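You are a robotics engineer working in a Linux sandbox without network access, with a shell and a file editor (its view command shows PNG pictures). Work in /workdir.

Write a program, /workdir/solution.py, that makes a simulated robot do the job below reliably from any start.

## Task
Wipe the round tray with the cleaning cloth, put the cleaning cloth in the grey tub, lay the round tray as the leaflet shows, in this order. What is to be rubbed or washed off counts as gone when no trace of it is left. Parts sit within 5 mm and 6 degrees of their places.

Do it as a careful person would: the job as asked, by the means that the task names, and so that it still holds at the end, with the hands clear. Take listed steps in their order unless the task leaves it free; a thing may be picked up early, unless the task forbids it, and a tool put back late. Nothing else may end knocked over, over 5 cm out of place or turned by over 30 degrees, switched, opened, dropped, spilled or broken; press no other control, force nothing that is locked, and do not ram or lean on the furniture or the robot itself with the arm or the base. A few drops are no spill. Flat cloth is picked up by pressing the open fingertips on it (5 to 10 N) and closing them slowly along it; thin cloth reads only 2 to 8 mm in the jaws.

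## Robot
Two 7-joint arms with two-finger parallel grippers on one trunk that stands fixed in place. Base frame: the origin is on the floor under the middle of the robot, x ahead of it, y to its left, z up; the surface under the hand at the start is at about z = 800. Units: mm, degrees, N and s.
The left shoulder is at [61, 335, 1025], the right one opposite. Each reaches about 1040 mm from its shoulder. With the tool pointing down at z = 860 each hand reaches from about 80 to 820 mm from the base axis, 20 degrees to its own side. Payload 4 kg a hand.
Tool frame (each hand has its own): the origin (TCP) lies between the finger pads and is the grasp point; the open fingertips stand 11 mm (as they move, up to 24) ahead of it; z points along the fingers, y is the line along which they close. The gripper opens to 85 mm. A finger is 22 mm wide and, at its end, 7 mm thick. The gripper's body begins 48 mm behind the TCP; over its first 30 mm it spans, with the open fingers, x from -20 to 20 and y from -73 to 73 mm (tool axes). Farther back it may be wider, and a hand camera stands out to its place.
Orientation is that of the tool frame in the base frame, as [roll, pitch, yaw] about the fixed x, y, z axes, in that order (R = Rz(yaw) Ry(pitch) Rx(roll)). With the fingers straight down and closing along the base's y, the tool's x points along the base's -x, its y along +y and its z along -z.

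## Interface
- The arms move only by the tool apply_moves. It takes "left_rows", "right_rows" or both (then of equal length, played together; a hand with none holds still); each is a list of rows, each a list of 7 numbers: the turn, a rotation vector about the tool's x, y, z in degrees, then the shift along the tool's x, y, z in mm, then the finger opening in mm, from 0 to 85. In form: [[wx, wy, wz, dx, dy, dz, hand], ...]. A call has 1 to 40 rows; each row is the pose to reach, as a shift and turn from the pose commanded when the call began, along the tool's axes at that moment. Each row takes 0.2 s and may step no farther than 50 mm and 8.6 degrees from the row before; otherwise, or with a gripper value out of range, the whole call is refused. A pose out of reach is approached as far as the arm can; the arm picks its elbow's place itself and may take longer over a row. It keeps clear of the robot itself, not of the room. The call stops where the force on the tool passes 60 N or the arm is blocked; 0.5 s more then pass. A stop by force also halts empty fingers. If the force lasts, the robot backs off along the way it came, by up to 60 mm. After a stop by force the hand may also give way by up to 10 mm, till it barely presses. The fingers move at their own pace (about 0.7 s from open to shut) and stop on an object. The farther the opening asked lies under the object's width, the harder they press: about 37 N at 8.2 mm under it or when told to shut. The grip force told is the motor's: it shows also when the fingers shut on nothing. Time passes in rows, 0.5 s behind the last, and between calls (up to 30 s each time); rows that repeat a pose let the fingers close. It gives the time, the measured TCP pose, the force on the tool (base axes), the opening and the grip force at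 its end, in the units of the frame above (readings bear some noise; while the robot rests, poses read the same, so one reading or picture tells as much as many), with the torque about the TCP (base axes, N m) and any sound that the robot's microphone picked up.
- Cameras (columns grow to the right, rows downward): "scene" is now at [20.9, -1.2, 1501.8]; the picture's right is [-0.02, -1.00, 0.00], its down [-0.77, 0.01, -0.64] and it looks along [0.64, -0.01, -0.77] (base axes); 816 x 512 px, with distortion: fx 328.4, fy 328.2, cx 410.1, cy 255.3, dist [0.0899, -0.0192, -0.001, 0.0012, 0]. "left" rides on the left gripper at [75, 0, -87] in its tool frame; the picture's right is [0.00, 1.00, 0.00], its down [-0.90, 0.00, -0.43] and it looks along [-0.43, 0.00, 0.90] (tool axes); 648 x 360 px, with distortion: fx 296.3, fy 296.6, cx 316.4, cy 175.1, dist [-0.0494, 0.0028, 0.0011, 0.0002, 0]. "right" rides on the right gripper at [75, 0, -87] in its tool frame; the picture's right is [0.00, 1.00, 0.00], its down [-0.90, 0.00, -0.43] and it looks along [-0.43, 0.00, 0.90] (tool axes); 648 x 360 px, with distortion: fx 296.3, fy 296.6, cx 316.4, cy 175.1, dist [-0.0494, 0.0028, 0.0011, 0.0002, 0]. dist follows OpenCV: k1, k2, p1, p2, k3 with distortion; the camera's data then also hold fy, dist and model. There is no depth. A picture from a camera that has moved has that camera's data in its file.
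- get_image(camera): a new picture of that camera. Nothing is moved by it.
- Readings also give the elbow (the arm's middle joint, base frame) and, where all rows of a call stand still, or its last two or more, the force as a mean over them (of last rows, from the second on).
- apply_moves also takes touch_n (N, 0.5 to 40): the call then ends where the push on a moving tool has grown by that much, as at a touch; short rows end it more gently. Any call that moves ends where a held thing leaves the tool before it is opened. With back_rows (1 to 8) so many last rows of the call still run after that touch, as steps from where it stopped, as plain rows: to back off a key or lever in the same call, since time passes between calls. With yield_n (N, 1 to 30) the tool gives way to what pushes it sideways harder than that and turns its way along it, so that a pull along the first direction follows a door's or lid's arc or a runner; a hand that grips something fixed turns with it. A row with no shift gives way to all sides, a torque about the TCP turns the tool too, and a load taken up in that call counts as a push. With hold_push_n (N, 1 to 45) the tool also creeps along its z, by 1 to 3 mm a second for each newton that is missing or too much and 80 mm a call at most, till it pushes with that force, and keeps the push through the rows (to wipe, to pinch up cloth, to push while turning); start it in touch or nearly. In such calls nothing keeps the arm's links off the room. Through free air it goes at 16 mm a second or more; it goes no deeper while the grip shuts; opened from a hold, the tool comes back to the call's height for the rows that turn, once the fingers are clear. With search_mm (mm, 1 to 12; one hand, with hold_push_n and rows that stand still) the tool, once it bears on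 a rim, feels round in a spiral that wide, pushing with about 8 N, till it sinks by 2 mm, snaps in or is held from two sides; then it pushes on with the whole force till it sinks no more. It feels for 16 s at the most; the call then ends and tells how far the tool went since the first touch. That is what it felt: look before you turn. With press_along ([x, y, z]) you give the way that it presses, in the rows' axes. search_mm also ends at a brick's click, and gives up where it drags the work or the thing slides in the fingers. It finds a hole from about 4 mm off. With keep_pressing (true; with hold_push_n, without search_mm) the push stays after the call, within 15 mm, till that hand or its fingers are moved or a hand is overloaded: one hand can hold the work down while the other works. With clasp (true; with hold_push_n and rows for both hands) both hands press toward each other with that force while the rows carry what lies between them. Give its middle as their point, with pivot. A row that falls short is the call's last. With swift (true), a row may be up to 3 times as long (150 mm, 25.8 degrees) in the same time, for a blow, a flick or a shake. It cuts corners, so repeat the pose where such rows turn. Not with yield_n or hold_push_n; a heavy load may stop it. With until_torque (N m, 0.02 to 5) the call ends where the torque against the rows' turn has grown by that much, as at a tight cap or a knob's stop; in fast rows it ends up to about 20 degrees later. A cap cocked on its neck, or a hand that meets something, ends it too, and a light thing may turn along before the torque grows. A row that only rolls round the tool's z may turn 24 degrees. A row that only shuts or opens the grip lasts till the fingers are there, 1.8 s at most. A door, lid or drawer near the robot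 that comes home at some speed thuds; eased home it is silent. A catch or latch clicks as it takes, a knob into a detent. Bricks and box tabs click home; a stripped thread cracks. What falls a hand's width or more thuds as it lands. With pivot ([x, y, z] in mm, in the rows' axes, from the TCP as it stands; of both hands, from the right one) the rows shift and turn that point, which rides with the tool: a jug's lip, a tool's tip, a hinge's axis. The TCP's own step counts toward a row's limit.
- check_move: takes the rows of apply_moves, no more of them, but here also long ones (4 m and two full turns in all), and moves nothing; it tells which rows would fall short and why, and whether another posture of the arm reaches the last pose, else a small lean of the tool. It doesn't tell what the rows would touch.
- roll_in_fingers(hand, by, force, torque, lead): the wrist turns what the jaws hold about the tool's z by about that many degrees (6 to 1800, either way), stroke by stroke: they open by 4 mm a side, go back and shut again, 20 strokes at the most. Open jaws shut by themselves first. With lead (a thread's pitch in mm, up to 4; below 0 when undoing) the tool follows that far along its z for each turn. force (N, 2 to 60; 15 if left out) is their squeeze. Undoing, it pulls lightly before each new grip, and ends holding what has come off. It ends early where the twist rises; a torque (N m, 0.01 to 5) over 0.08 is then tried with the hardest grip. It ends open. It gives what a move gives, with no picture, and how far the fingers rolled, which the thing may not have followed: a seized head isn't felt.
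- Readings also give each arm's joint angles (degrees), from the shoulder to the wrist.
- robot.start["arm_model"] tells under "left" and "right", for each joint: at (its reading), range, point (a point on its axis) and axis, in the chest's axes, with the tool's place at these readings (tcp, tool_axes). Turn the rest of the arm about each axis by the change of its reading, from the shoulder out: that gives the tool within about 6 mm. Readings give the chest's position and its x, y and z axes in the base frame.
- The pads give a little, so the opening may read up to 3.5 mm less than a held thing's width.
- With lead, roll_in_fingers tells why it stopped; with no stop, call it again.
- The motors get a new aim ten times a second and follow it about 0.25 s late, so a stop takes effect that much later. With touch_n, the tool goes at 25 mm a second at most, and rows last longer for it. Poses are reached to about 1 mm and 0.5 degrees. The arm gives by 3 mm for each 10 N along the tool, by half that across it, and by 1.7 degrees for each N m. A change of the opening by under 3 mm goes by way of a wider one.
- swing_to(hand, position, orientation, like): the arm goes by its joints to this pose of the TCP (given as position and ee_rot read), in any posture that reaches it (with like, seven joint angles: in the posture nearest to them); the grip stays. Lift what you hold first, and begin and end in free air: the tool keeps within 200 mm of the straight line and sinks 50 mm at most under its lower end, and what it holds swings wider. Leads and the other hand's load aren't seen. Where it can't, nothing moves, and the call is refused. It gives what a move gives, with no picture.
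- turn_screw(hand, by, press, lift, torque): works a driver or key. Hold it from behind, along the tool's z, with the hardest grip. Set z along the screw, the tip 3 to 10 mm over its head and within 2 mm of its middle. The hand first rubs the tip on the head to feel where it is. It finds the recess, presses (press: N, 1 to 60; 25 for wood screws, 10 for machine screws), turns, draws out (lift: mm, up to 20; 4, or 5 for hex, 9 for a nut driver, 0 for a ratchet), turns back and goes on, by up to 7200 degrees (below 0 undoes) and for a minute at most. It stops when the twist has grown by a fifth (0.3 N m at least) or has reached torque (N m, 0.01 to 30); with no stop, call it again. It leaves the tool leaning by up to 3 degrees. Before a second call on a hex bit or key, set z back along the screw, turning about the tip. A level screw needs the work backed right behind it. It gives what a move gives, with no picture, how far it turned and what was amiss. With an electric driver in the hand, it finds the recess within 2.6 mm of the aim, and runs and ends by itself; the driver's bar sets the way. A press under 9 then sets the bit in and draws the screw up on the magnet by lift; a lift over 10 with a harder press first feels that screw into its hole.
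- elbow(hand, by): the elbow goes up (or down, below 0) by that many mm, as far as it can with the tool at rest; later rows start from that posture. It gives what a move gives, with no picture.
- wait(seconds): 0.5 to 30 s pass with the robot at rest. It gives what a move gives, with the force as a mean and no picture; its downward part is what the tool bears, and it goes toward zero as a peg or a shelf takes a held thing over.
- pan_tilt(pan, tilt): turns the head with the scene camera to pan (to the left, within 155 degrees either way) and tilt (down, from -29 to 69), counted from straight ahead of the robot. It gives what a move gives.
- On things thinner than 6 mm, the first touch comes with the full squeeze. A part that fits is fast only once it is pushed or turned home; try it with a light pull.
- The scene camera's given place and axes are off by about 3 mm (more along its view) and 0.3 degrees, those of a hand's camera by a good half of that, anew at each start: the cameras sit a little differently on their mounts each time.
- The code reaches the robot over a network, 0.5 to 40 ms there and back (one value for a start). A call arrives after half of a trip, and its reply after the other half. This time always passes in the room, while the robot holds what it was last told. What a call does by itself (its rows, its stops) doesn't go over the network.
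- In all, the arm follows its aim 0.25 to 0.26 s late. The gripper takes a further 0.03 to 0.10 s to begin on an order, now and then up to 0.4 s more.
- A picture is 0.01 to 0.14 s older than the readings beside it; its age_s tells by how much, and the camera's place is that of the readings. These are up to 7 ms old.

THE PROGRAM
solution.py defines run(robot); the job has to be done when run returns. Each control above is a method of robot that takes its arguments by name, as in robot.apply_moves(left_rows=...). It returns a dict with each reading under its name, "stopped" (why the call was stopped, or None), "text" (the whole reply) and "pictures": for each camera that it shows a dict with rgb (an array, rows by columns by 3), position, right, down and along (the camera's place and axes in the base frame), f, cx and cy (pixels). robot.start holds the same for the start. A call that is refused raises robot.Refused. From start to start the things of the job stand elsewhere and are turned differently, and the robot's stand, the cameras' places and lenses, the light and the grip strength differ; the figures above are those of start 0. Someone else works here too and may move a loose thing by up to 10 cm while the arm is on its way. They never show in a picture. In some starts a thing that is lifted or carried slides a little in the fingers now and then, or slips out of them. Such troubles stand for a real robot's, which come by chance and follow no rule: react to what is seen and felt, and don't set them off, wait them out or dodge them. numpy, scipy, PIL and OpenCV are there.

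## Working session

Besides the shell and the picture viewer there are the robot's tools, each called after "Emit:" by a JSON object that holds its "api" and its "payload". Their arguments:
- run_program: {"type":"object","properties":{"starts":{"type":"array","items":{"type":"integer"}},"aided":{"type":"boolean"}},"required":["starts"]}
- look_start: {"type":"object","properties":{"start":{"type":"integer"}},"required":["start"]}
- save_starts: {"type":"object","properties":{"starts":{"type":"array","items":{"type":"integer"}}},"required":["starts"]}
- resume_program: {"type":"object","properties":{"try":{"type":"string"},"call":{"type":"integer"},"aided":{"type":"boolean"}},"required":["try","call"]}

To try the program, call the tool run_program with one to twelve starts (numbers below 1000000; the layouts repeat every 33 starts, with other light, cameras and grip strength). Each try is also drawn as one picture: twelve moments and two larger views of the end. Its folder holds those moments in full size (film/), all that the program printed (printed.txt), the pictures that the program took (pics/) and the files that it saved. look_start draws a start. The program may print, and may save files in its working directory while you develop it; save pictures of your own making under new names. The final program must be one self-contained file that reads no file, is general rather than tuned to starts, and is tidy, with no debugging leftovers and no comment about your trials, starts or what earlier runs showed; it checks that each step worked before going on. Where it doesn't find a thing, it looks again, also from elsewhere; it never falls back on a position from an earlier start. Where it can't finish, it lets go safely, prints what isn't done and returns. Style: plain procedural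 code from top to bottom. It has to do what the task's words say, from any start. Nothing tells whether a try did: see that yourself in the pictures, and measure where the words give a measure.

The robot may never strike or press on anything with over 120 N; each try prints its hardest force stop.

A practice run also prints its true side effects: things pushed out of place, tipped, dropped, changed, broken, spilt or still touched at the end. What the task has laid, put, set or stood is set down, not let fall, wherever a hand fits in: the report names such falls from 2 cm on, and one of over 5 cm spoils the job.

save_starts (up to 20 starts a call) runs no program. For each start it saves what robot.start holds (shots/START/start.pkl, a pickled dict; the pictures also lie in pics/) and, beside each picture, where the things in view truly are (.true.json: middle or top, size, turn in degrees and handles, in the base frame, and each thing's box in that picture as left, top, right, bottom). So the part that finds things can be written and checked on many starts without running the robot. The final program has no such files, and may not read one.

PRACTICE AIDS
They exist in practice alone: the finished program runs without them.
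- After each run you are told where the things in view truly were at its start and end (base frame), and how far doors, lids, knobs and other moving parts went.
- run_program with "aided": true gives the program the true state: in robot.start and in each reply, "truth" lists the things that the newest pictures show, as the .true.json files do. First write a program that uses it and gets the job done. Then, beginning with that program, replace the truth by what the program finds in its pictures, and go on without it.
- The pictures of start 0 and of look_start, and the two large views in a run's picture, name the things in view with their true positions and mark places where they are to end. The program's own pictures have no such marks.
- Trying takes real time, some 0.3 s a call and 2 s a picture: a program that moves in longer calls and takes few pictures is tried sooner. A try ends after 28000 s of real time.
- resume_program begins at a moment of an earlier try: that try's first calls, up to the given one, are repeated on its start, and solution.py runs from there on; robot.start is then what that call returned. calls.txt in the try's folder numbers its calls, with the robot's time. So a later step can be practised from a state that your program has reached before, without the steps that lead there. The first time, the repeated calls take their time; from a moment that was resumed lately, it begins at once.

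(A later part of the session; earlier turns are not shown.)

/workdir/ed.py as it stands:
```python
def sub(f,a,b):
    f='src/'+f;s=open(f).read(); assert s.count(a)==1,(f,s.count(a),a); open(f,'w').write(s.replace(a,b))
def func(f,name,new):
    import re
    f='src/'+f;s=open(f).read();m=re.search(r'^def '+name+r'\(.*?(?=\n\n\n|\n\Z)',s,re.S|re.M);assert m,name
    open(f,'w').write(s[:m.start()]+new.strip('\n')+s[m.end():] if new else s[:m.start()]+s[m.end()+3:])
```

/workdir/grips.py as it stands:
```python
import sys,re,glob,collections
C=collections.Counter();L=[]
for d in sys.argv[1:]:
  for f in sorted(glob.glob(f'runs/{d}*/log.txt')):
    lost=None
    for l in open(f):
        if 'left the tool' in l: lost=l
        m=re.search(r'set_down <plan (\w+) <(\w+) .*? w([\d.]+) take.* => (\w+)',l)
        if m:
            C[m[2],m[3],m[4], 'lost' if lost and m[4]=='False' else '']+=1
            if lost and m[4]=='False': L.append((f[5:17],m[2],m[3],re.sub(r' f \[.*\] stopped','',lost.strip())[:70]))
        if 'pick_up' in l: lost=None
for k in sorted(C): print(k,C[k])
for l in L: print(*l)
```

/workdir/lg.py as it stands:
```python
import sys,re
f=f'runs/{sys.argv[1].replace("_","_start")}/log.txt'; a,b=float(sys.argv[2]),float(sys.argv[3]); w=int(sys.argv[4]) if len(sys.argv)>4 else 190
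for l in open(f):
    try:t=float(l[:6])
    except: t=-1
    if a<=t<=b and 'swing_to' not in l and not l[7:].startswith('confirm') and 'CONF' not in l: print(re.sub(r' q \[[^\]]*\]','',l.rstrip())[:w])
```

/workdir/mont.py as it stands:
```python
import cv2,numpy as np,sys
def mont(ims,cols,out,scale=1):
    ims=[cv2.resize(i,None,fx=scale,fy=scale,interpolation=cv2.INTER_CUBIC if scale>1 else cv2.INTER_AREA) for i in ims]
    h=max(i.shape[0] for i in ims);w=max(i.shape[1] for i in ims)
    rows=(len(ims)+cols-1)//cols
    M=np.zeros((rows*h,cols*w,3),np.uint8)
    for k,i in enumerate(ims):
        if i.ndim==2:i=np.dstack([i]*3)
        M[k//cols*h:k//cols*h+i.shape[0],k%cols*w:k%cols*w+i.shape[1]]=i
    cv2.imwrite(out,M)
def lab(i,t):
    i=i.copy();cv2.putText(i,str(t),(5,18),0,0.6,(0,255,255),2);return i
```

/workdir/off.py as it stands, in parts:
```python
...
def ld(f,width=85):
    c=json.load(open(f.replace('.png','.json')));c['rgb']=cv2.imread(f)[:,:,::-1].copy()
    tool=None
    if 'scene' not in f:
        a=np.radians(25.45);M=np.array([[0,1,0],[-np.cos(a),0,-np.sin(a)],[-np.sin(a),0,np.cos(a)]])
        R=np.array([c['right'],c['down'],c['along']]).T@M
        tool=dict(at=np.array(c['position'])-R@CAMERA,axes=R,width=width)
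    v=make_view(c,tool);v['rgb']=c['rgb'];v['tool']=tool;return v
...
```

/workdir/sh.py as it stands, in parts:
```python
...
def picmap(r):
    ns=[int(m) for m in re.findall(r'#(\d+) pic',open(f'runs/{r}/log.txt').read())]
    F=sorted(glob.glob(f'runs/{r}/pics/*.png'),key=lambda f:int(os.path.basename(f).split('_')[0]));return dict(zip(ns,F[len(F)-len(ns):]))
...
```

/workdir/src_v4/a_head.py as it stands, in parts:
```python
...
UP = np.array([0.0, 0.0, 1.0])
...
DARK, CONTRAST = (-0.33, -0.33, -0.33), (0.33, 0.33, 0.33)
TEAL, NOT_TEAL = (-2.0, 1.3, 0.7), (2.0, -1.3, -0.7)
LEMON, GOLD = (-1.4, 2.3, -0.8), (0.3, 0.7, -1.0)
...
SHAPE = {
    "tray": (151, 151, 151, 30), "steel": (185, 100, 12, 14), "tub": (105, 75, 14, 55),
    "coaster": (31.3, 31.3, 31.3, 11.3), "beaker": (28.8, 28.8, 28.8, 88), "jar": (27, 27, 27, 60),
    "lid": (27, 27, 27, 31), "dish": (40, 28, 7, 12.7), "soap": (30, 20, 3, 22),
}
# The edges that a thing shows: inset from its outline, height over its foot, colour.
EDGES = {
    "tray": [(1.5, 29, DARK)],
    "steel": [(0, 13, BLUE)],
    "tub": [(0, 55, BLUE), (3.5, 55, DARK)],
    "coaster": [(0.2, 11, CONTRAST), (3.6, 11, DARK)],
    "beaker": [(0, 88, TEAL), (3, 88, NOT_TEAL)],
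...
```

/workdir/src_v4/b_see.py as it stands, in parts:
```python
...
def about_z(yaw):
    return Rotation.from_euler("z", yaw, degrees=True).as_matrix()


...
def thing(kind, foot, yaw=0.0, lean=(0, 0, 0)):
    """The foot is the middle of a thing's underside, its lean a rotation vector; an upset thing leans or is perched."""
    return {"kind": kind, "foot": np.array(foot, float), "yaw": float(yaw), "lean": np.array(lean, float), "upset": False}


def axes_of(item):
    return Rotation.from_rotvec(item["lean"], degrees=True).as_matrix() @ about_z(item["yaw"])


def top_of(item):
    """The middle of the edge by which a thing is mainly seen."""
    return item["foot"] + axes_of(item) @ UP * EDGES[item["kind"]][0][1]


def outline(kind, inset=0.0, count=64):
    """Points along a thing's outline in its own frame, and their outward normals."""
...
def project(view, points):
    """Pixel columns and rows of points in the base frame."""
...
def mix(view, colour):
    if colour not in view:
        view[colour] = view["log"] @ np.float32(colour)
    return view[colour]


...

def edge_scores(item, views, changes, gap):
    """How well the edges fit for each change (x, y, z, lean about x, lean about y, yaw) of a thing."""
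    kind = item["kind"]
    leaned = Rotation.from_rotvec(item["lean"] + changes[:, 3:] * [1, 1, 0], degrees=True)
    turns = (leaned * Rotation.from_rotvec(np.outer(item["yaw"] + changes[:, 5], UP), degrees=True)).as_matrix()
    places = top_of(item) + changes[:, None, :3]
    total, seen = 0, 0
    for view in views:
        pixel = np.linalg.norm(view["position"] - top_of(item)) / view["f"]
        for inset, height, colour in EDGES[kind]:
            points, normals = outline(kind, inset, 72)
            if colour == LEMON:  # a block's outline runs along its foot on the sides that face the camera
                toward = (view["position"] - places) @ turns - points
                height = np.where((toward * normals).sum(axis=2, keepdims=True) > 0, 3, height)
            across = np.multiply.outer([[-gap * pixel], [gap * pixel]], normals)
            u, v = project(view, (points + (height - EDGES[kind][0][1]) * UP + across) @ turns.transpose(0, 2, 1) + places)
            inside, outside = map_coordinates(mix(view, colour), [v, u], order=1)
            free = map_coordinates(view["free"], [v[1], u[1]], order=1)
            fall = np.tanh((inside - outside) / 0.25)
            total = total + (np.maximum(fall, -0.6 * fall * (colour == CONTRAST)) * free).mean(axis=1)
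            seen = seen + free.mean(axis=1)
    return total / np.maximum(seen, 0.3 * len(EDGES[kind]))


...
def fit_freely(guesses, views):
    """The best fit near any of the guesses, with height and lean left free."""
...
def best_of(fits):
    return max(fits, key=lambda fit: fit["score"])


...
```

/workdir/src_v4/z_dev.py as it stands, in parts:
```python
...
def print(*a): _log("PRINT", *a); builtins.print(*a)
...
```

```bash
cd /workdir && ls runs/018_start311 runs/018_start311/pics | head -20; grep -h "SURVEY" runs/018_start311/log.txt | sed 's/.*<steel/<steel/' ; grep -h "SURVEY" runs/018_start311/log.txt | cut -c1-7; python lg.py 018_311 790 880 150 | grep -v ' pic ' | grep -v -e all_there -e look_cl
```

```text
runs/018_start311:
calls.txt
film
film.png
log.txt
pics
printed.txt
solution.py

runs/018_start311/pics:
000_left.json
000_left.png
000_right.json
000_right.png
000_scene.json
000_scene.png
007_scene.json
007_scene.png
009_right.json
009_right.png
<steel [383.2 177.  800. ] y-90.0 s0.52 lean[-0. -0.]> <tub [ 367.6 -169.2  800. ] y-84.2 s0.59 lean[0. 0.]>
<steel [384.7 176.8 800. ] y-90.1 s0.67 lean[-0. -0.]> <tub [ 368.3 -168.5  800. ] y-84.3 s0.59 lean[-0. -0.]>
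<steel [384.5 176.5 800. ] y-90.2 s0.61 lean[ 0. -0.]> <tub [ 368.3 -169.   800. ] y-84.1 s0.62 lean[-0. -0.]>
<steel [384.6 176.5 800. ] y-90.2 s0.63 lean[0. 0.]> <tub [ 368.3 -168.9  800. ] y-84.1 s0.62 lean[ 0. -0.]>
<steel [384.5 176.7 800. ] y-90.1 s0.66 lean[-0.  0.]> <tub [ 368.  -168.3  800. ] y-84.4 s0.59 lean[-0. -0.]>
  34.0 
 190.6 
 512.8 
 598.1 
 734.1 
 792.4   #385 r n4 [ 425.3 -297.  1080.8] w 85.3 f [0.1 0.4 0.5]
 799.5   #388 r n9 [312.7  39.2 940.3] w 85.3 f [-0.9 -0.4  0.1]
 803.0   #390 r n9 [342.7 129.1 940.1] w 21.9 f [0.3 0.  0.2]
 806.4   #391 r n2 touch_n=4 [342.  129.1 865.2] w 21.9 f [-0.7  0.6  0.2]
 808.2   #393 r n1 touch_n=4 [342.2 129.  848.9] w 21.9 f [0.3 1.  0.6]
 809.4   #394 r n1 touch_n=4 [343.2 128.1 833.9] w 21.9 f [ 0.9 -0.6 -0.2]
 810.9   #395 r n3 [343.2 128.  833.9] w 3.9 f [0.5 0.1 0.5]
 810.9 pick_up <plan right <dish [344.6  90.5 804. ] y-86.9 s0.85>->[641.7 -53.4 805. ] w4 take[343.2 128.  833.9   3.2  -0.3] put[641.7 -15.4 834.9  
 811.8   #396 r n2 [344.6 128.3 846.4] w 3.9 f [-0.2  0.8 -0.9]
 815.1   #397 r n13 [446.4 -23.3 899.1] w 0.1 f [1.1 0.2 0.1]
 816.0   #398 r n13 [463.  -23.6 899. ] w 0.1 f [ 0.6 -0.3 -0.7] stopped in row 3 (right hand): the held thing left the tool
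 816.0 set_down <plan right <dish [344.6  90.5 804. ] y-86.9 s0.85>->[641.7 -53.4 805. ] w4 take[343.2 128.  833.9   3.2  -0.3] put[641.7 -15.4 834.9 
 816.0 put_back right => None
 817.6   #399 r n3 [462.2 -22.6 899.1] w 22.0 f [ 1.  -0.3 -0.4]
 818.7   #400 r n3 [462.2 -22.7 939.9] w 22.0 f [-0.5 -0.4  0.2]
 820.6   #401 r n7 [414.8 -61.3 982.5] w 85.2 f [ 0.  -0.6 -0.6]
 824.8   #403 r n3 [410.8 -98.1 939. ] w 85.2 f [ 0.  -1.1  0.2]
 826.0   #405 r n3 [ 407.4 -167.2  941.1] w 85.2 f [-0.1  0.9  0.1]
 827.4   #407 r n4 [344.7 -74.4 939.6] w 85.2 f [-0.3  0.7 -0.2]
 827.4   LEAN <dish [461.1 -63.5 800. ] y-79.0 s0.87> dish err [0.1 1.5 0.4] tilt 0 dyaw 180.0 True
 827.4 measure_freely right <dish [461.1 -63.5 800. ] y-79.0 s0.87> . => True
 827.4   TRUTH dish[461.0, -65.0, 806.0]t0
 827.4 find_again right <dish [461.1 -63.5 800. ] y-79.0 s0.87> [463.  -23.6 800. ] => True
 837.0   #409 r n8 [ 634.1 -115.5 1027.5] w 85.2 f [-0.8  0.1 -0.6]
 837.0 follow <tray [691.7 -93.4 800. ] y-0.0 s0.94 lean[-0.  0.]> . => <tray [692.  -93.6 800. ] y0.0 s0.98 lean[-0.  0.]>
 837.0 inspect_tray . => True
 837.0 transfer <plan right <dish [461.1 -63.5 800. ] y-79.0 s0.87>->[641.7 -53.4 805. ] w4 take[344.2 128.2 833.9   2.8   0. ] put[641.7 -15.4 834.9 
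 837.0 plan_next [<dish [641.7 -53.4 805. ] y-90.0>] [<dish [461.1 -63.5 800. ] y-79.0 s0.87> <lid [514.7 242.6 800. ] y0.0 s0.82> <soap [364.2 273.  
 839.3   #411 r n3 [ 540.6  -48.4 1041.4] w 85.2 f [-1.2 -0.3  0.2]
 845.8   #414 r n8 [410.8 -97.6 939.5] w 85.2 f [ 0.9  0.  -0.1]
 849.6   #416 r n11 [486.  -58.3 941.5] w 21.7 f [ 0.4 -1.   0.1]
 853.3   #417 r n2 touch_n=4 [487.  -59.1 861.4] w 21.7 f [-0.6  0.3  0.2]
 855.3   #419 r n1 touch_n=4 [485.4 -58.4 845. ] w 21.7 f [ 0.1 -0.7  0.2]
 856.4   #420 r n1 touch_n=4 [487.2 -57.9 829.7] w 21.7 f [0.8 0.1 0.2]
 857.9   #421 r n3 [487.1 -57.9 829.7] w 4.1 f [ 0.3  0.6 -0.3]
 857.9 pick_up <plan right <dish [460.7 -63.5 800. ] y-79.2 s0.87>->[641.7 -53.4 805. ] w4 take[487.1 -57.9 829.7 100.8  -0.2] put[667.7 -53.4 834.9  
 858.8   #422 r n2 [487.3 -59.2 842.2] w 4.1 f [0.2 0.7 0.2]
 862.7   #423 r n15 [668.2 -54.  853.5] w 4.1 f [-0.7  0.1 -0.9]
 862.7   EXP <dish [641.2 -54.5 823.8] y-90.1> dish err [-0.8  1.5  0.1] tilt 0 dyaw 179.9 FIT dish err [-0.6  1.2  0.2] tilt 0 dyaw 179.8 SLID [ 0.2 
 862.7 held_part <plan right <dish [460.7 -63.5 800. ] y-79.2 s0.87>->[641.7 -53.4 805. ] w4 take[487.1 -57.9 829.7 100.8  -0.2] put[667.7 -53.4 834.9
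 863.7   #425 r n1 touch_n=6 [667.6 -52.4 853.9] w 4.1 f [-0.1  0.7 -0.5]
 866.0   #426 r n10 touch_n=3 [668.3 -51.9 834.6] w 4.1 f [-0.5 -1.1  0.2] stopped in row 9 (right hand): TOUCH
 866.0   SEAT dish [-0.2  0.7 -0.1] True
 866.0 set_down <plan right <dish [641.5 -52.8 805. ] y-90.0 s0.87>->[641.7 -53.4 805. ] w4 take[487.1 -57.9 829.7 100.8  -0.2] put[667.7 -53.4 834.9 
 867.5   #427 r n3 [668.3 -52.  834.5] w 21.9 f [ 0.2  0.1 -0.8]
 868.7   #428 r n3 [667.8 -51.4 875.1] w 21.9 f [-0.1  0.4 -0.3]
 869.6   #429 r n2 [668.5 -52.  940.3] w 21.9 f [-0.1 -0.7  0.1]
 872.3   #430 r n11 [587.  -78.6 939.4] w 85.3 f [ 0.1 -0.1 -0.3]
 872.3 follow <tray [691.7 -93.4 800. ] y-0.0 s0.94 lean[-0.  0.]> . => <tray [691.2 -93.4 800. ] y0.0 s0.98 lean[0. 0.]>
 872.3 inspect_tray . => True
 872.3 transfer <plan right <dish [641.6 -53.  805. ] y-90.2 s0.87>->[641.7 -53.4 805. ] w4 take[486.6 -58.5 829.9 101.    0. ] put[667.7 -53.4 834.9 
 872.3 plan_next [<lid [ 641.5 -148.3  857.7] y-90.0> <beaker [ 742.1 -138.2  810. ] y-90.0> <beaker [741.2 -46.2 810. ] y-90.0>] [<lid [514.7 242.6 8
 875.9   #432 r n4 [ 507.4  -24.5 1038.5] w 85.3 f [-0.3 -0.4  0.2]
```

```bash
cd /workdir && cat drops.py && python drops.py 016 2>&1 | cut -c1-150 | tail -110
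```

```text
import sys,re,glob
for f in sorted(glob.glob(f'runs/{sys.argv[1]}*/log.txt')):
    L=open(f).read().splitlines();print(f[5:-8]);d=None
    for l in L:
        m=re.search(r'#(\d+)',l)
        if m:n=m[1]
        m=re.search(r'DROP (\w+) (\d+) (\d+) (.*)',l)
        if m:d=f'  #{n} {m[1]} {m[2]}/{m[3]} {m[4]}'
        if 'held thing left' in l and 'hold_push' not in l and not d:d=f'  #{n} real?'
        if 'TRUTH' in l and d:print(d,l.split('TRUTH')[1].replace('.0','')[:120],end=' ');d=None;w=1
        m=re.search(r'find_again \w+ <(.*)> .* => (\w+)',l)
        if m and w:print('L' if 'lean' in m[1] else '',m[2]);w=0
016_start199
  #68 jar 16/33 [445.   73.6 880.2]  jar[440, 76, 834]t0  True
  #107 coaster 8/27 [448.1  63.2 849.3]  coaster[425, 89, 810]t0 coaster[397, 28, 810]t0  True
  #128 coaster 2/22 [435.1  88.  851.1]  coaster[424, 90, 810]t0 coaster[397, 28, 810]t0  True
  #191 dish 23/29 [554.2 -40.2 869.2]  dish[518, -32, 806]t0  True
  #236 lid 32/35 [ 596.3 -126.9  917.8]  lid[584, -109, 825]t14 L True
  #308 beaker 16/18 [ 724.5 -128.3  913.8]  beaker[439, 188, 848]t0 beaker[703, -94, 849]t0  True
  #325 beaker 5/5 [ 744.  -141.6  915.8]  beaker[439, 188, 848]t0 beaker[740, -139, 858]t16 L True
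  #452 soap 18/21 [601.3 -52.2 878.6]  soap[544, -26, 830]t36 L True
016_start201
016_start203
  #54 jar 21/24 [ 687.5 -213.3  864. ]  jar[697, -205, 835]t0  True
  #91 coaster 6/38 [376.   43.1 863.8]  coaster[579, 25, 806]t0 coaster[378, -2, 823]t27  False
  #143 coaster 13/18 [ 734.8 -174.5  841.1]  coaster[717, -147, 811]t0 coaster[378, -2, 823]t27  True
  #182 dish 2/25 [401.1 193.6 842. ]  coaster[378, -2, 823]t27 dish[388, 205, 810]t0  True
016_start204
  #65 coaster 3/26 [397.  -53.8 850.8]  coaster[389, 30, 810]t0 coaster[371, -50, 810]t0  True
  #88 coaster 24/25 [ 782.4 -239.5  843.6]  coaster[389, 30, 810]t0 coaster[753, -214, 811]t0  True
  #148 dish 6/25 [507.3 159.  866.6]  dish[494, 187, 816]t7 L True
  #224 jar 3/29 [504.3 374.3 867.7]  jar[522, 382, 830]t0  True
  #288 lid 10/22 [580.4 -32.8 860.1]  lid[591, 19, 815]t0  True
  #333 beaker 3/28 [486.   81.  912.6]  beaker[456, 93, 848]t0 beaker[496, -55, 848]t0  True
  #353 beaker 5/27 [521.1  57.  911.6]  beaker[485, 71, 848]t0 beaker[496, -55, 848]t0  True
  #411 soap 12/21 [544.5 -69.8 860.4]  soap[516, -64, 820]t18  True
016_start208
  #54 jar 21/29 [ 540.6 -150.3  891.2]  jar[508, -125, 830]t0  True
  #92 coaster 5/33 [502.7 288.4 844. ]  coaster[482, 350, 806]t0 coaster[527, 184, 806]t0  True
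  #116 coaster 38/45 [ 647.3 -129.8  842.6]  coaster[635, -139, 811]t0 coaster[527, 184, 806]t0  True
  #175 dish 5/30 [385.8 124.9 841.8]  dish[366, 144, 810]t0  True
  #215 lid 4/22 [361.3 -44.3 857.6]  lid[357, -39, 819]t0  True
  #259 beaker 8/22 [ 495.8 -123.2  926.9]  beaker[522, 17, 844]t0 beaker[391, -87, 830]t87  False
  #309 beaker 7/19 [626.3 -38.6 926.2]  beaker[568, 53, 826]t87 beaker[391, -87, 830]t87  False
  #364 soap 11/24 [433.5 -41.2 863.7]  beaker[568, 53, 826]t87 beaker[390, -103, 830]t87 soap[438, -38, 815]t0  True
016_start209
  #54 jar 23/23 [ 639.2 -101.5  874.2]  jar[644, -95, 835]t0  True
  #92 coaster 23/32 [626.   36.2 867.1]  coaster[601, 93, 823]t36 coaster[339, 90, 810]t0  True
  #164 coaster 23/36 [590.3 143.7 867.8]  coaster[601, 93, 823]t36 coaster[569, 169, 806]t0  True
  #213 dish 8/8 [343.7 261.  853.8]  coaster[598, 99, 821]t31 dish[358, 234, 810]t0  True
016_start212
  #55 jar 25/26 [ 641.1 -150.9  868.5]  jar[648, -144, 835]t0  True
  #95 coaster 13/33 [522.6 166.4 868.3]  coaster[490, 191, 820]t0 coaster[320, 45, 810]t0  True
016_start215
  #57 coaster 23/29 [675.3   0.8 840.8]  coaster[660, 32, 811]t0 coaster[329, 80, 810]t0  True
  #77 coaster 5/8 [712.9 -49.8 843.7]  coaster[706, -39, 811]t0 coaster[329, 80, 810]t0  True
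  #124 jar 22/23 [418.7 189.1 865.2]  jar[446, 188, 834]t0  True
  #243 dish 7/19 [429.3 306.6 871. ]  dish[405, 336, 819]t18 L True
  #334 real?  dish[437, 188, 810]t0  True
  #378 lid 15/24 [543.6  53.3 885.2]  lid[548, 75, 815]t0  True
  #423 beaker 21/29 [692.5  57.4 927.3]  beaker[699, 22, 831]t87 beaker[553, 77, 848]t0 soap[716, 277, 688]t169  False
  #483 real?  coaster[747, -96, 811]t0 beaker[695, 21, 831]t87 coaster[756, -7, 811]t0 soap[716, 277, 688]t169  True
016_start218
  #54 jar 21/21 [ 641.8 -201.6  872.2]  jar[645, -195, 835]t0  True
  #92 coaster 11/30 [ 434.4 -114.9  890. ]  coaster[437, 77, 810]t0 coaster[400, -153, 815]t174 L True
  #207 coaster 9/26 [569.5  80.2 925.7]  coaster[556, 98, 806]t0 coaster[400, -153, 815]t174  True
  #248 dish 15/28 [555.   95.5 928.6]  coaster[400, -153, 815]t174 dish[537, 125, 806]t0  True
016_start226
  #75 jar 23/34 [617.5 -98.1 893.9]  jar[601, -75, 830]t0  True
  #157 coaster 24/24 [ 786.5 -289.3  849.1]  coaster[784, -282, 811]t0 coaster[380, -116, 810]t0  True
  #176 coaster 3/3 [ 787.2 -288.8  846.9]  coaster[790, -289, 811]t0 coaster[380, -116, 810]t0  True
  #215 dish 24/27 [ 665.7 -205.9  864.8]  dish[640, -193, 825]t25 L True
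  #282 real?  coaster[793, -289, 811]t0 coaster[451, -83, 810]t0  True
  #324 lid 20/24 [ 652.2 -239.3  919.2]  lid[627, -225, 829]t35 L True
  #398 beaker 9/22 [667.5 -79.4 928.6]  beaker[564, 155, 844]t0 beaker[645, -58, 844]t0  True
  #418 beaker 7/16 [ 714.4 -127.2  927.2]  beaker[564, 155, 844]t0 beaker[717, -179, 844]t87  False
016_start230
  #55 jar 5/37 [446.  325.4 878.4]  jar[448, 383, 837]t21  False
  #161 coaster 7/31 [379.3 131.3 871.6]  coaster[339, 130, 810]t0 coaster[364, 73, 816]t11  True
  #182 coaster 23/28 [712.4 -60.9 842.1]  coaster[339, 130, 810]t0 coaster[695, -41, 811]t0  True
  #241 real?  dish[346, 263, 810]t0  True
  #282 lid 4/23 [447.4 113.3 885.4]  lid[436, 144, 819]t0  True
  #325 beaker 13/19 [665.2 -76.2 913.4]  beaker[522, 221, 844]t0 beaker[694, -74, 843]t87  False
  #377 beaker 15/23 [688.3   9.3 925.7]  beaker[684, -15, 834]t82 beaker[703, -106, 835]t81  False
016_start231
  #54 jar 5/30 [567.  240.6 878.6]  jar[922, 208, 695]t86  False
  #98 coaster 24/32 [ 701.2 -116.4  861.5]  coaster[686, -89, 825]t27 coaster[389, -60, 810]t0 jar[922, 208, 695]t86 L True
  #128 coaster 20/24 [460.  206.5 873.2]  coaster[474, 213, 810]t0 coaster[389, -60, 810]t0 jar[922, 208, 695]t86  True
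  #249 dish 7/17 [628.7 -20.1 855.9]  dish[611, 64, 806]t0 jar[922, 208, 695]t86  True
```

```bash
cd /workdir; cat sh.py; cat off.py; cat lidset.py; for s in 208:259 208:309 215:423 226:418 230:325 230:377; do n=${s#*:}; f=runs/016_start${s%:*}/log.txt; echo $s $(awk -v n=$n '/ pic /{split($2,a,"#"); if (a[2]>n && c<9){printf "%s:%s ", a[2], $4; c++}}' $f); done
```

```text
import sys,cv2,glob,os,re
from mont import *
def picmap(r):
    ns=[int(m) for m in re.findall(r'#(\d+) pic',open(f'runs/{r}/log.txt').read())]
    F=sorted(glob.glob(f'runs/{r}/pics/*.png'),key=lambda f:int(os.path.basename(f).split('_')[0]));return dict(zip(ns,F[len(F)-len(ns):]))
if __name__=='__main__':
  ims=[]
  for a in sys.argv[2:]:
    r,ns=a.split(':');r=r.replace('_','_start');M=picmap(r)
    for n in ns.split(','):
        f=M[int(n)] if n[0]!='-' else list(M.values())[int(n)];im=cv2.imread(f)
        if 'scene' in f: im=im[100:460,130:778] if not os.environ.get('C') else im[100:460,260:660]
        elif os.environ.get('C'):im=im[:,120:520]
        ims.append(lab(im,f'{r[9:]} #{n}'))
  mont(ims,int(sys.argv[1]),'v/m.png',float(os.environ.get('S',1)))
import glob,json,cv2,numpy as np,time,sys,os
from truth import truth
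exec(open('src/a_head.py').read()+open('src/b_see.py').read())
np.set_printoptions(precision=1,suppress=True,linewidth=170)
def ld(f,width=85):
    c=json.load(open(f.replace('.png','.json')));c['rgb']=cv2.imread(f)[:,:,::-1].copy()
    tool=None
    if 'scene' not in f:
        a=np.radians(25.45);M=np.array([[0,1,0],[-np.cos(a),0,-np.sin(a)],[-np.sin(a),0,np.cos(a)]])
        R=np.array([c['right'],c['down'],c['along']]).T@M
        tool=dict(at=np.array(c['position'])-R@CAMERA,axes=R,width=width)
    v=make_view(c,tool);v['rgb']=c['rgb'];v['tool']=tool;return v
def pics(run,cam):return sorted(glob.glob(f'{run}/pics/*{cam}.png'))
from off import *
import re,pickle
from sh import picmap
vec=lambda s:np.array(s.split(),float)
def samples(r,kinds):
    M=picmap(r);L=open(f'runs/{r}/log.txt').read().splitlines()
    sh={'right':np.zeros(3),'left':np.zeros(3)};w={'r':85,'l':85};o=[];last=None
    for l in L:
        m=re.search(r'calibrate (\w+)',l)
        if m:ch=m[1]
        m=re.search(r'shift \[([^\]]*)\]',l)
        if m:sh[ch]=vec(m[1])
        m=re.search(r'#\d+ ([rl]) .* w ([\d.]+)',l)
        if m:w[m[1]]=float(m[2])
        m=re.search(r'#(\d+) pic (\w+)',l)
        if m:n,cam=int(m[1]),m[2]
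        m=re.search(r'EXP <(\w+) \[([^\]]*)\] y([-\d.]+)> \w+ err \[([^\]]*)\] tilt (\d+)(?: dyaw (\S+))?',l)
        if m and m[1] in kinds:o.append(dict(r=r,n=n,f=M[n],w=w[cam[0]],sh=sh[cam].copy(),kind=m[1],T=vec(m[2])-vec(m[4]),yaw=float(m[3])-float(m[6] or 0),tilt=int(m[5]),held=True))
        m=re.search(r'CONF (\w+) err \[([^\]]*)\] tilt (\d+)(?: dyaw (\S+))?',l)
        if m:last=m
        m=re.search(r' confirm <(\w+) \[([^\]]*)\] y([-\d.]+)',l)
        if m:
            if last and m[1]==last[1] and m[1] in kinds:o.append(dict(r=r,n=n,f=M[n],w=w[cam[0]],sh=sh[cam].copy(),kind=m[1],T=vec(m[2])-vec(last[2]),yaw=float(m[3])-float(last[4] or 0),tilt=int(last[3]),held=False))
            last=None
    return o
def vw(s):
    v=ld(s['f'],s['w']);v['position']=v['position']+v['tool']['axes']@s['sh'];return v
208:259 263:right 265:right 267:right 269:right 271:right 274:scene 276:left 278:right 280:right
208:309 313:right 315:right 317:right 319:right 321:right 324:scene 326:left 328:right 330:right
215:423 427:right 429:right 431:right 433:right 435:right 437:right 439:right 441:right 443:right
226:418 422:right 424:right 426:right 428:right 430:right 433:scene 435:left 437:right 439:right
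230:325 329:right 331:right 333:right 335:right 337:right 340:scene 342:left 344:right 346:right
230:377 381:right 383:right 385:right 387:right 389:right 391:right 394:scene 396:left 398:right
```

```bash
cd /workdir && S=0.75 python sh.py 3 016_208:263,278,313 016_215:427,429,433 016_226:422,424,439 016_230:329,381,383
```

```text
(no output)
```

View /workdir/v/m.png

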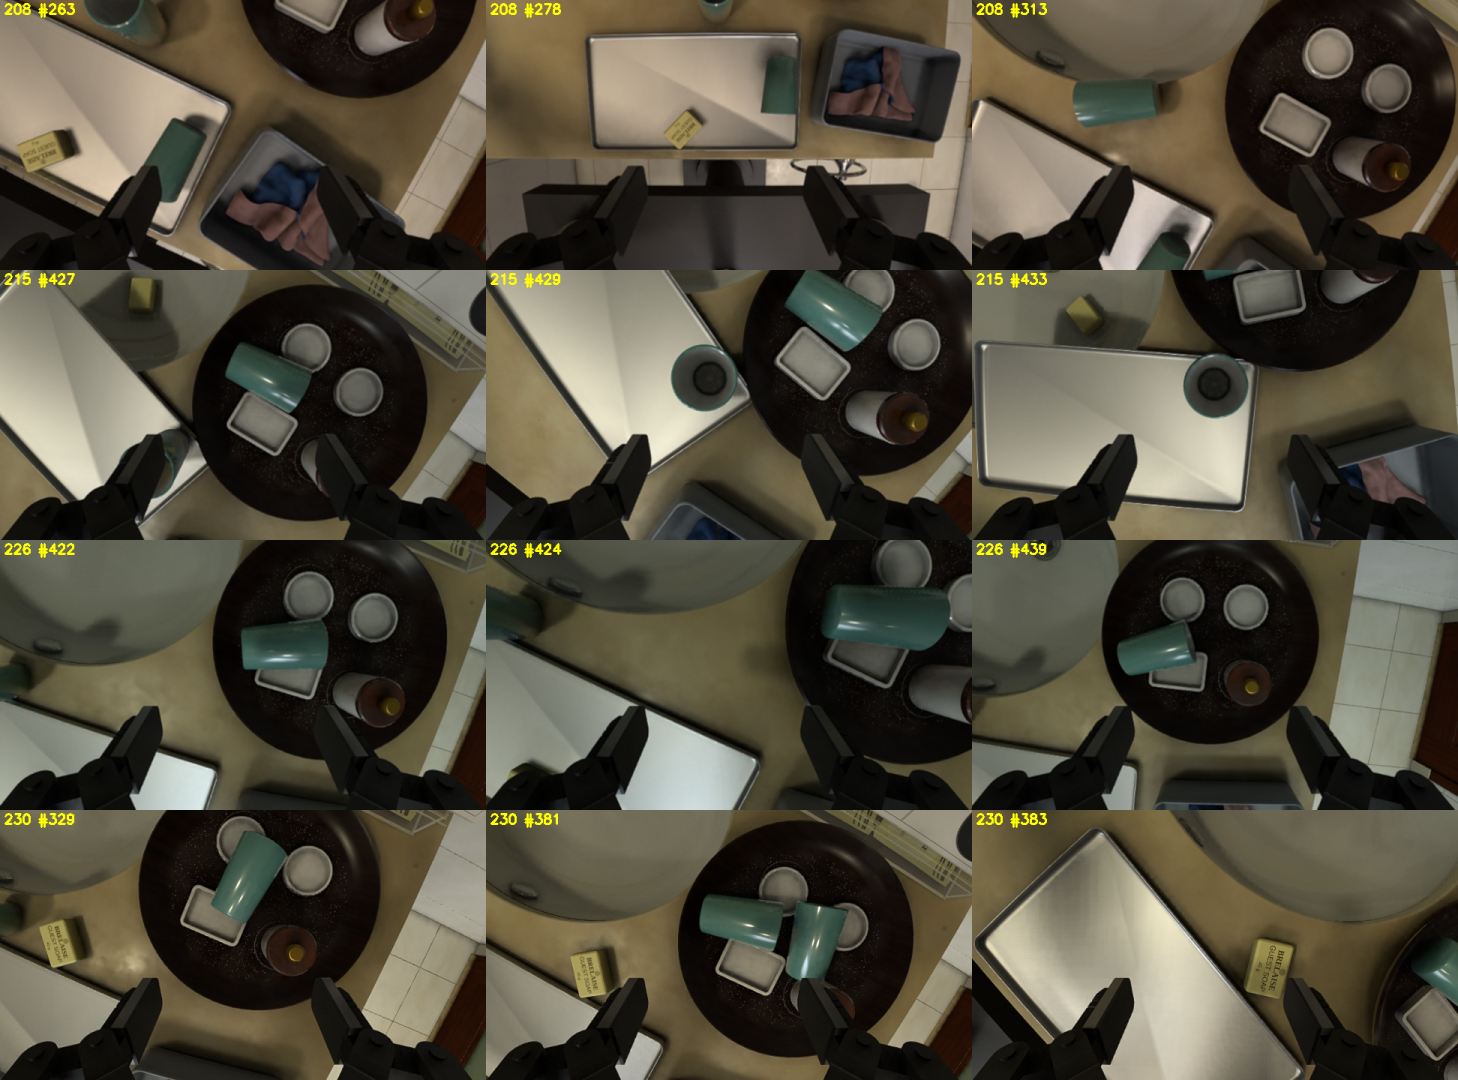

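```bash
cd /workdir && cat ed.py && cat > e1.py <<'E'
from ed import *
sub('src/a_head.py','''def top_of(item):''','''def has_fallen(item):
    return item["kind"] == "beaker" and np.linalg.norm(item["lean"]) > 55


def on_its_side(middle, heading):
    """A beaker that lies with its mouth toward a heading."""
    beaker = thing("beaker", middle, 0, about_z(heading) @ [0, 87, 0])
    return dict(beaker, foot=middle - axes_of(beaker) @ UP * SHAPE["beaker"][3] / 2, upset=True)


def top_of(item):''')
func('src/b_see.py','edge_scores','''def edges_seen(item, eyes):
    """Colour, points and outward normals of the edges that show from the eyes, in the frame of a thing's top."""
    kind = item["kind"]
    if has_fallen(item):
        facing = eyes * [1, 1, 0] / np.linalg.norm(eyes[..., :2], axis=-1, keepdims=True)
        sideways, t = np.cross(UP, facing), np.linspace(-0.9, 0.9, 16)[:, None]
        rings = [(t, side * sideways, side * sideways) for side in (-1, 1)]
        rings += [(end, facing * np.sqrt(1 - t * t) + sideways * t, end * UP + 0 * facing) for end in (-1, 1)]
        return [(TEAL, out * (SHAPE[kind][0] + BEAKER_TAPER * (along - 1) / 2) + UP * SHAPE[kind][3] * (along - 1) / 2, normals)
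                for along, out, normals in rings]
    edges = []
    for inset, height, colour in EDGES[kind]:
        points, normals = outline(kind, inset, 72)
        if colour == LEMON:  # a block's outline runs along its foot on the sides that face the camera
            height = np.where(((eyes - points) * normals).sum(axis=2, keepdims=True) > 0, 3, height)
        edges.append((colour, points + (height - EDGES[kind][0][1]) * UP, normals))
    return edges


def edge_scores(item, views, changes, gap):
    """How well the edges fit for each change (x, y, z, lean about x, lean about y, yaw) of a thing."""
    leaned = Rotation.from_rotvec(item["lean"] + changes[:, 3:] * [1, 1, 0], degrees=True)
    turns = (leaned * Rotation.from_rotvec(np.outer(item["yaw"] + changes[:, 5], UP), degrees=True)).as_matrix()
    places = top_of(item) + changes[:, None, :3]
    total, seen = 0, 0
    for view in views:
        step = gap * np.linalg.norm(view["position"] - top_of(item)) / view["f"]
        edges = edges_seen(item, (view["position"] - places) @ turns)
        for colour, points, normals in edges:
            pairs = np.reshape([-step, step], (2, 1, 1, 1)) * normals + points
            u, v = project(view, pairs @ turns.transpose(0, 2, 1) + places)
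            inside, outside = map_coordinates(mix(view, colour), [v, u], order=1)
            free = map_coordinates(view["free"], [v[1], u[1]], order=1)
            fall = np.tanh((inside - outside) / 0.25)
            total = total + (np.maximum(fall, -0.6 * fall * (colour == CONTRAST)) * free).mean(axis=1)
            seen = seen + free.mean(axis=1)
    return total / np.maximum(seen, 0.3 * len(edges))
''')
sub('src/a_head.py','''# The edges that a thing shows''','''BEAKER_TAPER = 4.6
# The edges that a thing shows''')
E
python e1.py && cat > t9.py <<'E'
from off import *
from sh import picmap
from mont import *
cases=[('208',[263,278],(391,-87,830)),('208',[313,315,317,319],(568,53,826)),('215',[427,429,431],(699,22,831)),('226',[422,424,426,428,439],(717,-179,844)),('230',[329,331,333,335],(694,-74,843)),('230',[381,385,387],(684,-15,834)),('230',[381,385,387],(703,-106,835))]
ims=[]
for r,ns,T in cases:
    M=picmap('016_start'+r);V=[ld(M[n]) for n in ns];T=np.array(T,float)
    t=time.time()
    G=[on_its_side(T+[4,-4,3],h) for h in range(0,360,15)]
    G.sort(key=lambda g:-edge_scores(g,V,np.zeros((1,6)),6)[0])
    F=[fit_freely([g],V) for g in G[:4]]
    for f in F: print(r,f['foot']+axes_of(f)@UP*44-T,axes_of(f)@UP*100,round(f['score'],2))
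    f=best_of(F);print(time.time()-t)
    for v in V[:2]:
        im=cv2.resize(v['rgb'][:,:,::-1],None,fx=3,fy=3,interpolation=cv2.INTER_CUBIC)
        for c,p,n in edges_seen(f,((v['position']-top_of(f))@axes_of(f))[None,None]):
            u,w=project(v,p[0]@axes_of(f).T+top_of(f))
            for a,b in zip(u,w):cv2.circle(im,(int(a*3+1),int(b*3+1)),1,(0,0,255),-1)
        u,w=project(v,T);ims.append(cv2.getRectSubPix(im,(440,440),(float(u*3),float(w*3))))
mont(ims,5,'v/m.png',0.7)
E
python t9.py
```

```text
def sub(f,a,b):
    f='src/'+f;s=open(f).read(); assert s.count(a)==1,(f,s.count(a),a); open(f,'w').write(s.replace(a,b))
def func(f,name,new):
    import re
    f='src/'+f;s=open(f).read();m=re.search(r'^def '+name+r'\(.*?(?=\n\n\n|\n\Z)',s,re.S|re.M);assert m,name
    open(f,'w').write(s[:m.start()]+new.strip('\n')+s[m.end():] if new else s[:m.start()]+s[m.end()+3:])
33 true [ 495. -261.  800.] -89.0 <tub [ 495.9 -260.6  800. ] y-88.8 s0.59> | steel [435.  75. 800.] -90.0 <steel [435.3  74.6 800. ] y-90.0 s0.74>
    45 [18.  0.  0.] 0.96 [25.3 -0.1 -0. ] 0.43 [-0.3 -0.6 -0. ] 0.62
    51 [-3.  0.  0.] 0.83 [-1.2 -0.1 -0. ] 0.68 [-1.1 -0.1  0. ] 0.68
37 true [ 382. -191.  800.] -85.0 <tub [ 383.9 -191.1  800. ] y-85.0 s0.62> | steel [375. 135. 800.] -90.0 <steel [377.3 136.3 800. ] y-90.1 s0.67>
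    45 [18.  0.  0.] 0.97 [18.6  1.6 -0. ] 0.46 [ 0.6  0.  -0. ] 0.68
    51 [0. 0. 0.] 0.87 [-0.2 -0.3  0. ] 0.72 [-0.2 -0.3 -0. ] 0.72
38 true [ 439. -243.  800.] -93.0 <tub [ 437.6 -245.3  800. ] y-93.3 s0.57> | steel [435.  75. 800.] -90.0 <steel [434.4  73.5 800. ] y-90.5 s0.59>
    45 [-3.  0.  0.] 1.06 [-0.5  0.9 -0. ] 0.65 [-0.5  0.9 -0. ] 0.65
    51 [-3.  0.  0.] 0.98 [-1.2  0.6 -0. ] 0.71 [-1.2  0.6  0. ] 0.71
41 true [ 428. -201.  800.] -85.0 <tub [ 428.5 -203.7  800. ] y-84.7 s0.60> | steel [385. 125. 800.] -90.0 <steel [385.6 123.2 800. ] y-90.1 s0.69>
    45 [18. -3.  0.] 0.99 [21.9  1.1 -0. ] 0.46 [ 0.7 -0.9 -0. ] 0.67
    51 [-3.  0.  0.] 0.89 [ 0.2 -1.  -0. ] 0.72 [ 0.2 -1.  -0. ] 0.72
42 true [ 378. -212.  800.] -84.0 <tub [ 380.5 -208.6  800. ] y-84.8 s0.61> | steel [385. 125. 800.] -90.0 <steel [388.1 128.3 800. ] y-90.2 s0.71>
    45 [12.  3.  0.] 0.98 [1.8 0.5 0. ] 0.62 [1.8 0.5 0. ] 0.62
    51 [0. 3. 0.] 0.86 [1. 1. 0.] 0.72 [ 1.   0.9 -0. ] 0.72
44 true [ 410. -110.  800.] -100.0 <tub [ 409.9 -110.1  800. ] y-99.6 s0.60> | steel [385. 225. 800.] -90.0 <steel [385.6 224.2 800. ] y-90.1 s0.59>
    45 [15. -3.  0.] 0.99 [22.  -3.8 -0. ] 0.4 [ 1.  -0.4 -0. ] 0.6
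    51 [-3.  0.  0.] 0.93 [-0.2 -0.3 -0. ] 0.67 [-0.1 -0.3 -0. ] 0.67
48 true [402. -67. 800.] -102.0 <tub [401.2 -62.  800. ] y-102.6 s0.67> | steel [380. 279. 800.] -89.0 <steel [380.7 283.8 800. ] y-89.1 s0.67>
    45 [ 9. -3.  0.] 1.02 [-0.3  1.1 -0. ] 0.64 [-0.3  1.1  0. ] 0.65
    51 [-3.  3.  0.] 0.91 [-1.1  1.1 -0. ] 0.72 [-1.1  1.1 -0. ] 0.72
52 true [ 436. -223.  800.] -91.0 <tub [ 436.1 -222.8  800. ] y-91.1 s0.60> | steel [435. 125. 800.] -90.0 <steel [435.5 125.7 800. ] y-89.9 s0.68>
    45 [15.  0.  0.] 1.03 [20.6 -0.5 -0. ] 0.35 [ 0.7 -0.4 -0. ] 0.59
    51 [-3.  3.  0.] 0.96 [-0.3 -0.   0. ] 0.65 [-0.3 -0.   0. ] 0.65Traceback (most recent call last):
  File "/workdir/e1.py", line 2, in <module>
    sub('src/a_head.py','''def top_of(item):''','''def has_fallen(item):
    ~~~^^^^^^^^^^^^^^^^^^^^^^^^^^^^^^^^^^^^^^^^^^^^^^^^^^^^^^^^^^^^^^^^^
        return item["kind"] == "beaker" and np.linalg.norm(item["lean"]) > 55
        ^^^^^^^^^^^^^^^^^^^^^^^^^^^^^^^^^^^^^^^^^^^^^^^^^^^^^^^^^^^^^^^^^^^^^
    ...<7 lines>...
    
    
    def top_of(item):''')
    ^^^^^^^^^^^^^^^^^^^^^
  File "/workdir/ed.py", line 2, in sub
    f='src/'+f;s=open(f).read(); assert s.count(a)==1,(f,s.count(a),a); open(f,'w').write(s.replace(a,b))
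                 ~~~~^^^
FileNotFoundError: [Errno 2] No such file or directory: 'src/src/a_head.py'
```

View /workdir/v/m.png

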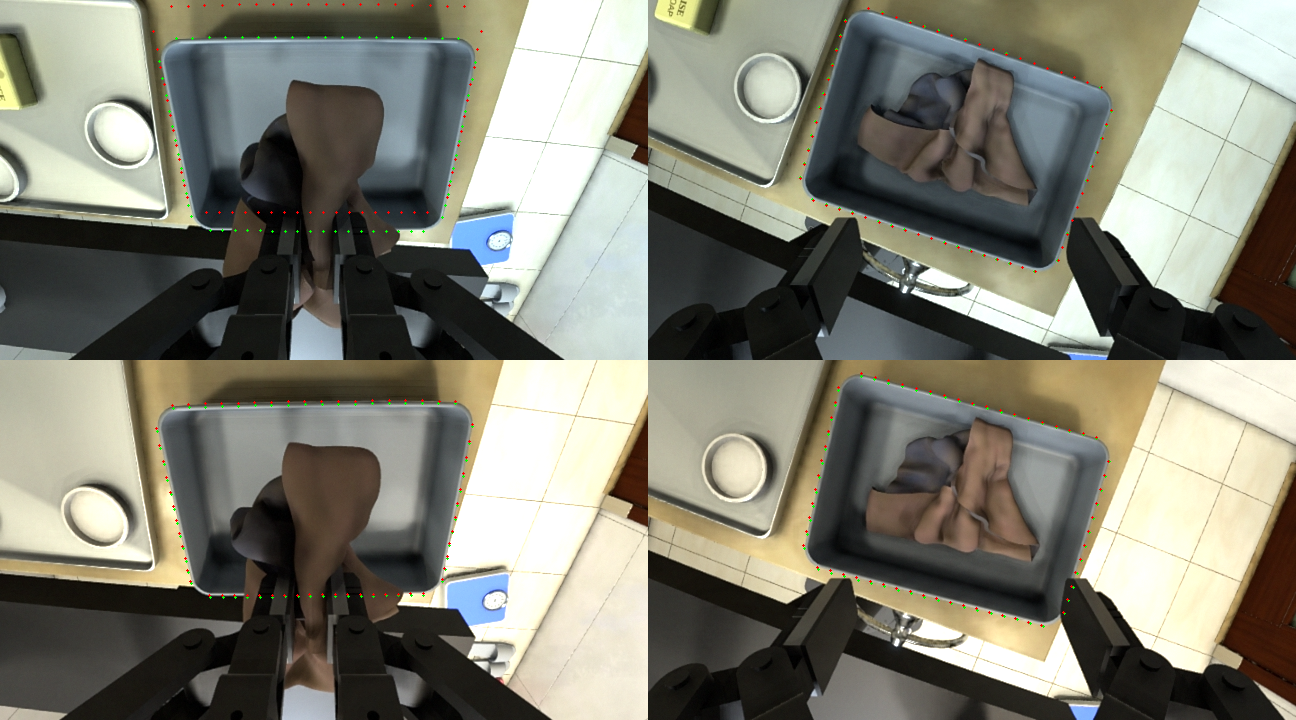

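```bash
cd /workdir && sed -i "s#'src/#'#" e1.py && python e1.py; cat > t10.py <<'E'
from off import *
from sh import picmap
from mont import *
cases=[('208',[263,278],(391,-87,830)),('208',[313,315,317,319],(568,53,826)),('215',[427,429,431],(699,22,831)),('226',[422,424,426,428,439],(717,-179,844)),('230',[329,331,333,335],(694,-74,843)),('230',[381,385,387],(684,-15,834)),('230',[381,385,387],(703,-106,835))]
ims=[]
for r,ns,T in cases:
    M=picmap('016_start'+r);V=[ld(M[n]) for n in ns];T=np.array(T,float)
    t=time.time()
    G=[on_its_side(T+[4,-4,3],h) for h in range(0,360,15)]
    G.sort(key=lambda g:-edge_scores(g,V,np.zeros((1,6)),6)[0])
    F=[fit_freely([g],V) for g in G[:4]]
    for f in F: print(r,f['foot']+axes_of(f)@UP*44-T,axes_of(f)@UP*100,round(f['score'],2))
    f=best_of(F);print(time.time()-t)
    for v in V[:2]:
        im=cv2.resize(v['rgb'][:,:,::-1],None,fx=3,fy=3,interpolation=cv2.INTER_CUBIC)
        for c,p,n in edges_seen(f,((v['position']-top_of(f))@axes_of(f))[None,None]):
            u,w=project(v,p[0]@axes_of(f).T+top_of(f))
            for a,b in zip(u,w):cv2.circle(im,(int(a*3+1),int(b*3+1)),1,(0,0,255),-1)
        u,w=project(v,T);ims.append(cv2.getRectSubPix(im,(440,440),(float(u*3),float(w*3))))
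mont(ims,5,'v/m.png',0.7)
E
python t10.py
```

```text
Traceback (most recent call last):
  File "/workdir/e1.py", line 2, in <module>
    sub('a_head.py','''def top_of(item):''','''def has_fallen(item):
    ~~~^^^^^^^^^^^^^^^^^^^^^^^^^^^^^^^^^^^^^^^^^^^^^^^^^^^^^^^^^^^^^
  File "/workdir/ed.py", line 2, in sub
    f='src/'+f;s=open(f).read(); assert s.count(a)==1,(f,s.count(a),a); open(f,'w').write(s.replace(a,b))
                                        ^^^^^^^^^^^^^
AssertionError: ('src/a_head.py', 0, 'def top_of(item):')
Traceback (most recent call last):
  File "/workdir/t10.py", line 9, in <module>
    G=[on_its_side(T+[4,-4,3],h) for h in range(0,360,15)]
       ^^^^^^^^^^^
NameError: name 'on_its_side' is not defined
```

View /workdir/v/m.png

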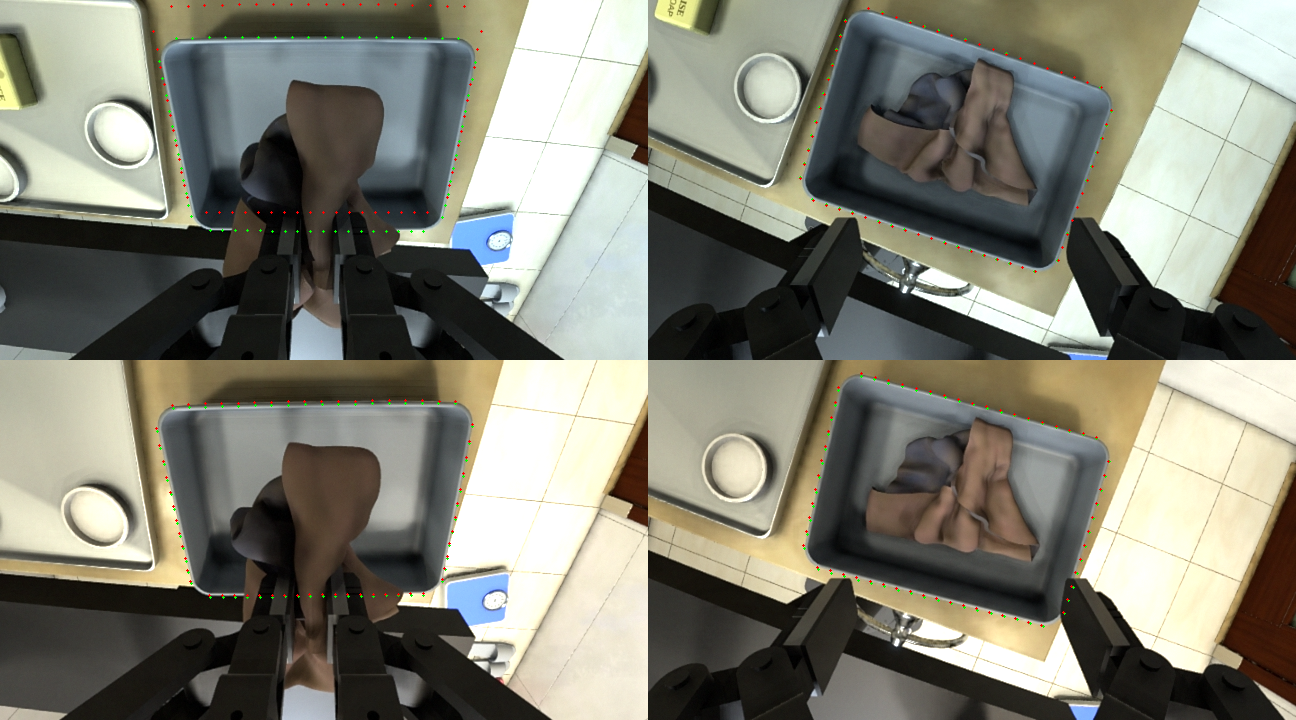

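```bash
cd /workdir && sed -i "2s#a_head#b_see#" e1.py && python e1.py && python t10.py
```

```text
208 [0.2 0.2 0.3] [-99.4   8.4   7.6] 0.64
208 [0.3 0.2 0.1] [-99.4   8.5   7. ] 0.64
208 [-1.7 -1.9  1.8] [ 98.2 -12.1 -14.5] 0.61
208 [-1.3 -2.1  2. ] [ 98.4 -13.4 -11.8] 0.61
3.833754062652588
208 [0.8 0.7 0.1] [-54.1  83.8   7. ] 0.83
208 [-0.4  2.8  1.4] [ 61.6 -77.7 -13.5] 0.73
208 [0.8 0.6 0.1] [-54.1  83.8   6.7] 0.83
208 [-0.4  2.7  1.6] [ 62.6 -77.1 -11.8] 0.73
5.7774834632873535
215 [ 0.4 -1.7  2.3] [  7.6 -99.5   6.9] 0.81
215 [ 1.3 -4.1  4.3] [ -0.3  98.7 -15.8] 0.71
215 [ 0.6 -1.7  1.8] [  8.2 -99.5   6.4] 0.81
215 [ 0.1 -4.2  3.4] [-11.7  97.4 -19.6] 0.71
5.237089157104492
226 [ 0.2 -2.   0.5] [-27.9  94.5 -17.3] 0.59
226 [-1.   0.5  0.7] [ 35.2 -93.6   2.9] 0.73
226 [-0.2 -2.   0.6] [-39.9  90.6 -14.3] 0.57
226 [-1.   0.5  0.7] [ 35.2 -93.5   2.9] 0.73
7.517740726470947
230 [-2.9 -0.8  0.8] [99.7 -7.5  2.2] 0.84
230 [-1.3 -1.4  3.2] [-99.6   2.   -9.2] 0.7
230 [-2.9 -0.8  0.9] [99.7 -7.5  2.3] 0.84
230 [-1.3 -1.4  3.1] [-99.6   2.1  -9.2] 0.7
6.643484592437744
230 [-3.  -0.2  1.3] [ 31.  -94.9   6.3] 0.82
230 [-3.  -0.2  1.3] [ 31.  -94.9   6.5] 0.82
230 [-1.2 -3.6  4.1] [-25.9  93.1 -25.7] 0.75
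230 [-1.3 -2.5  2.7] [-26.8  94.5 -18.5] 0.75
3.9688785076141357
230 [0.4 4.6 5.8] [-84.8 -40.2 -34.5] 0.66
230 [-3.3  0.2 -1.6] [94.  32.9  9.4] 0.82
230 [-0.5  5.9  7.1] [-89.  -33.7 -30.7] 0.66
230 [-0.7  3.4  4.9] [-87.4 -40.1 -27.4] 0.64
4.172292709350586
```

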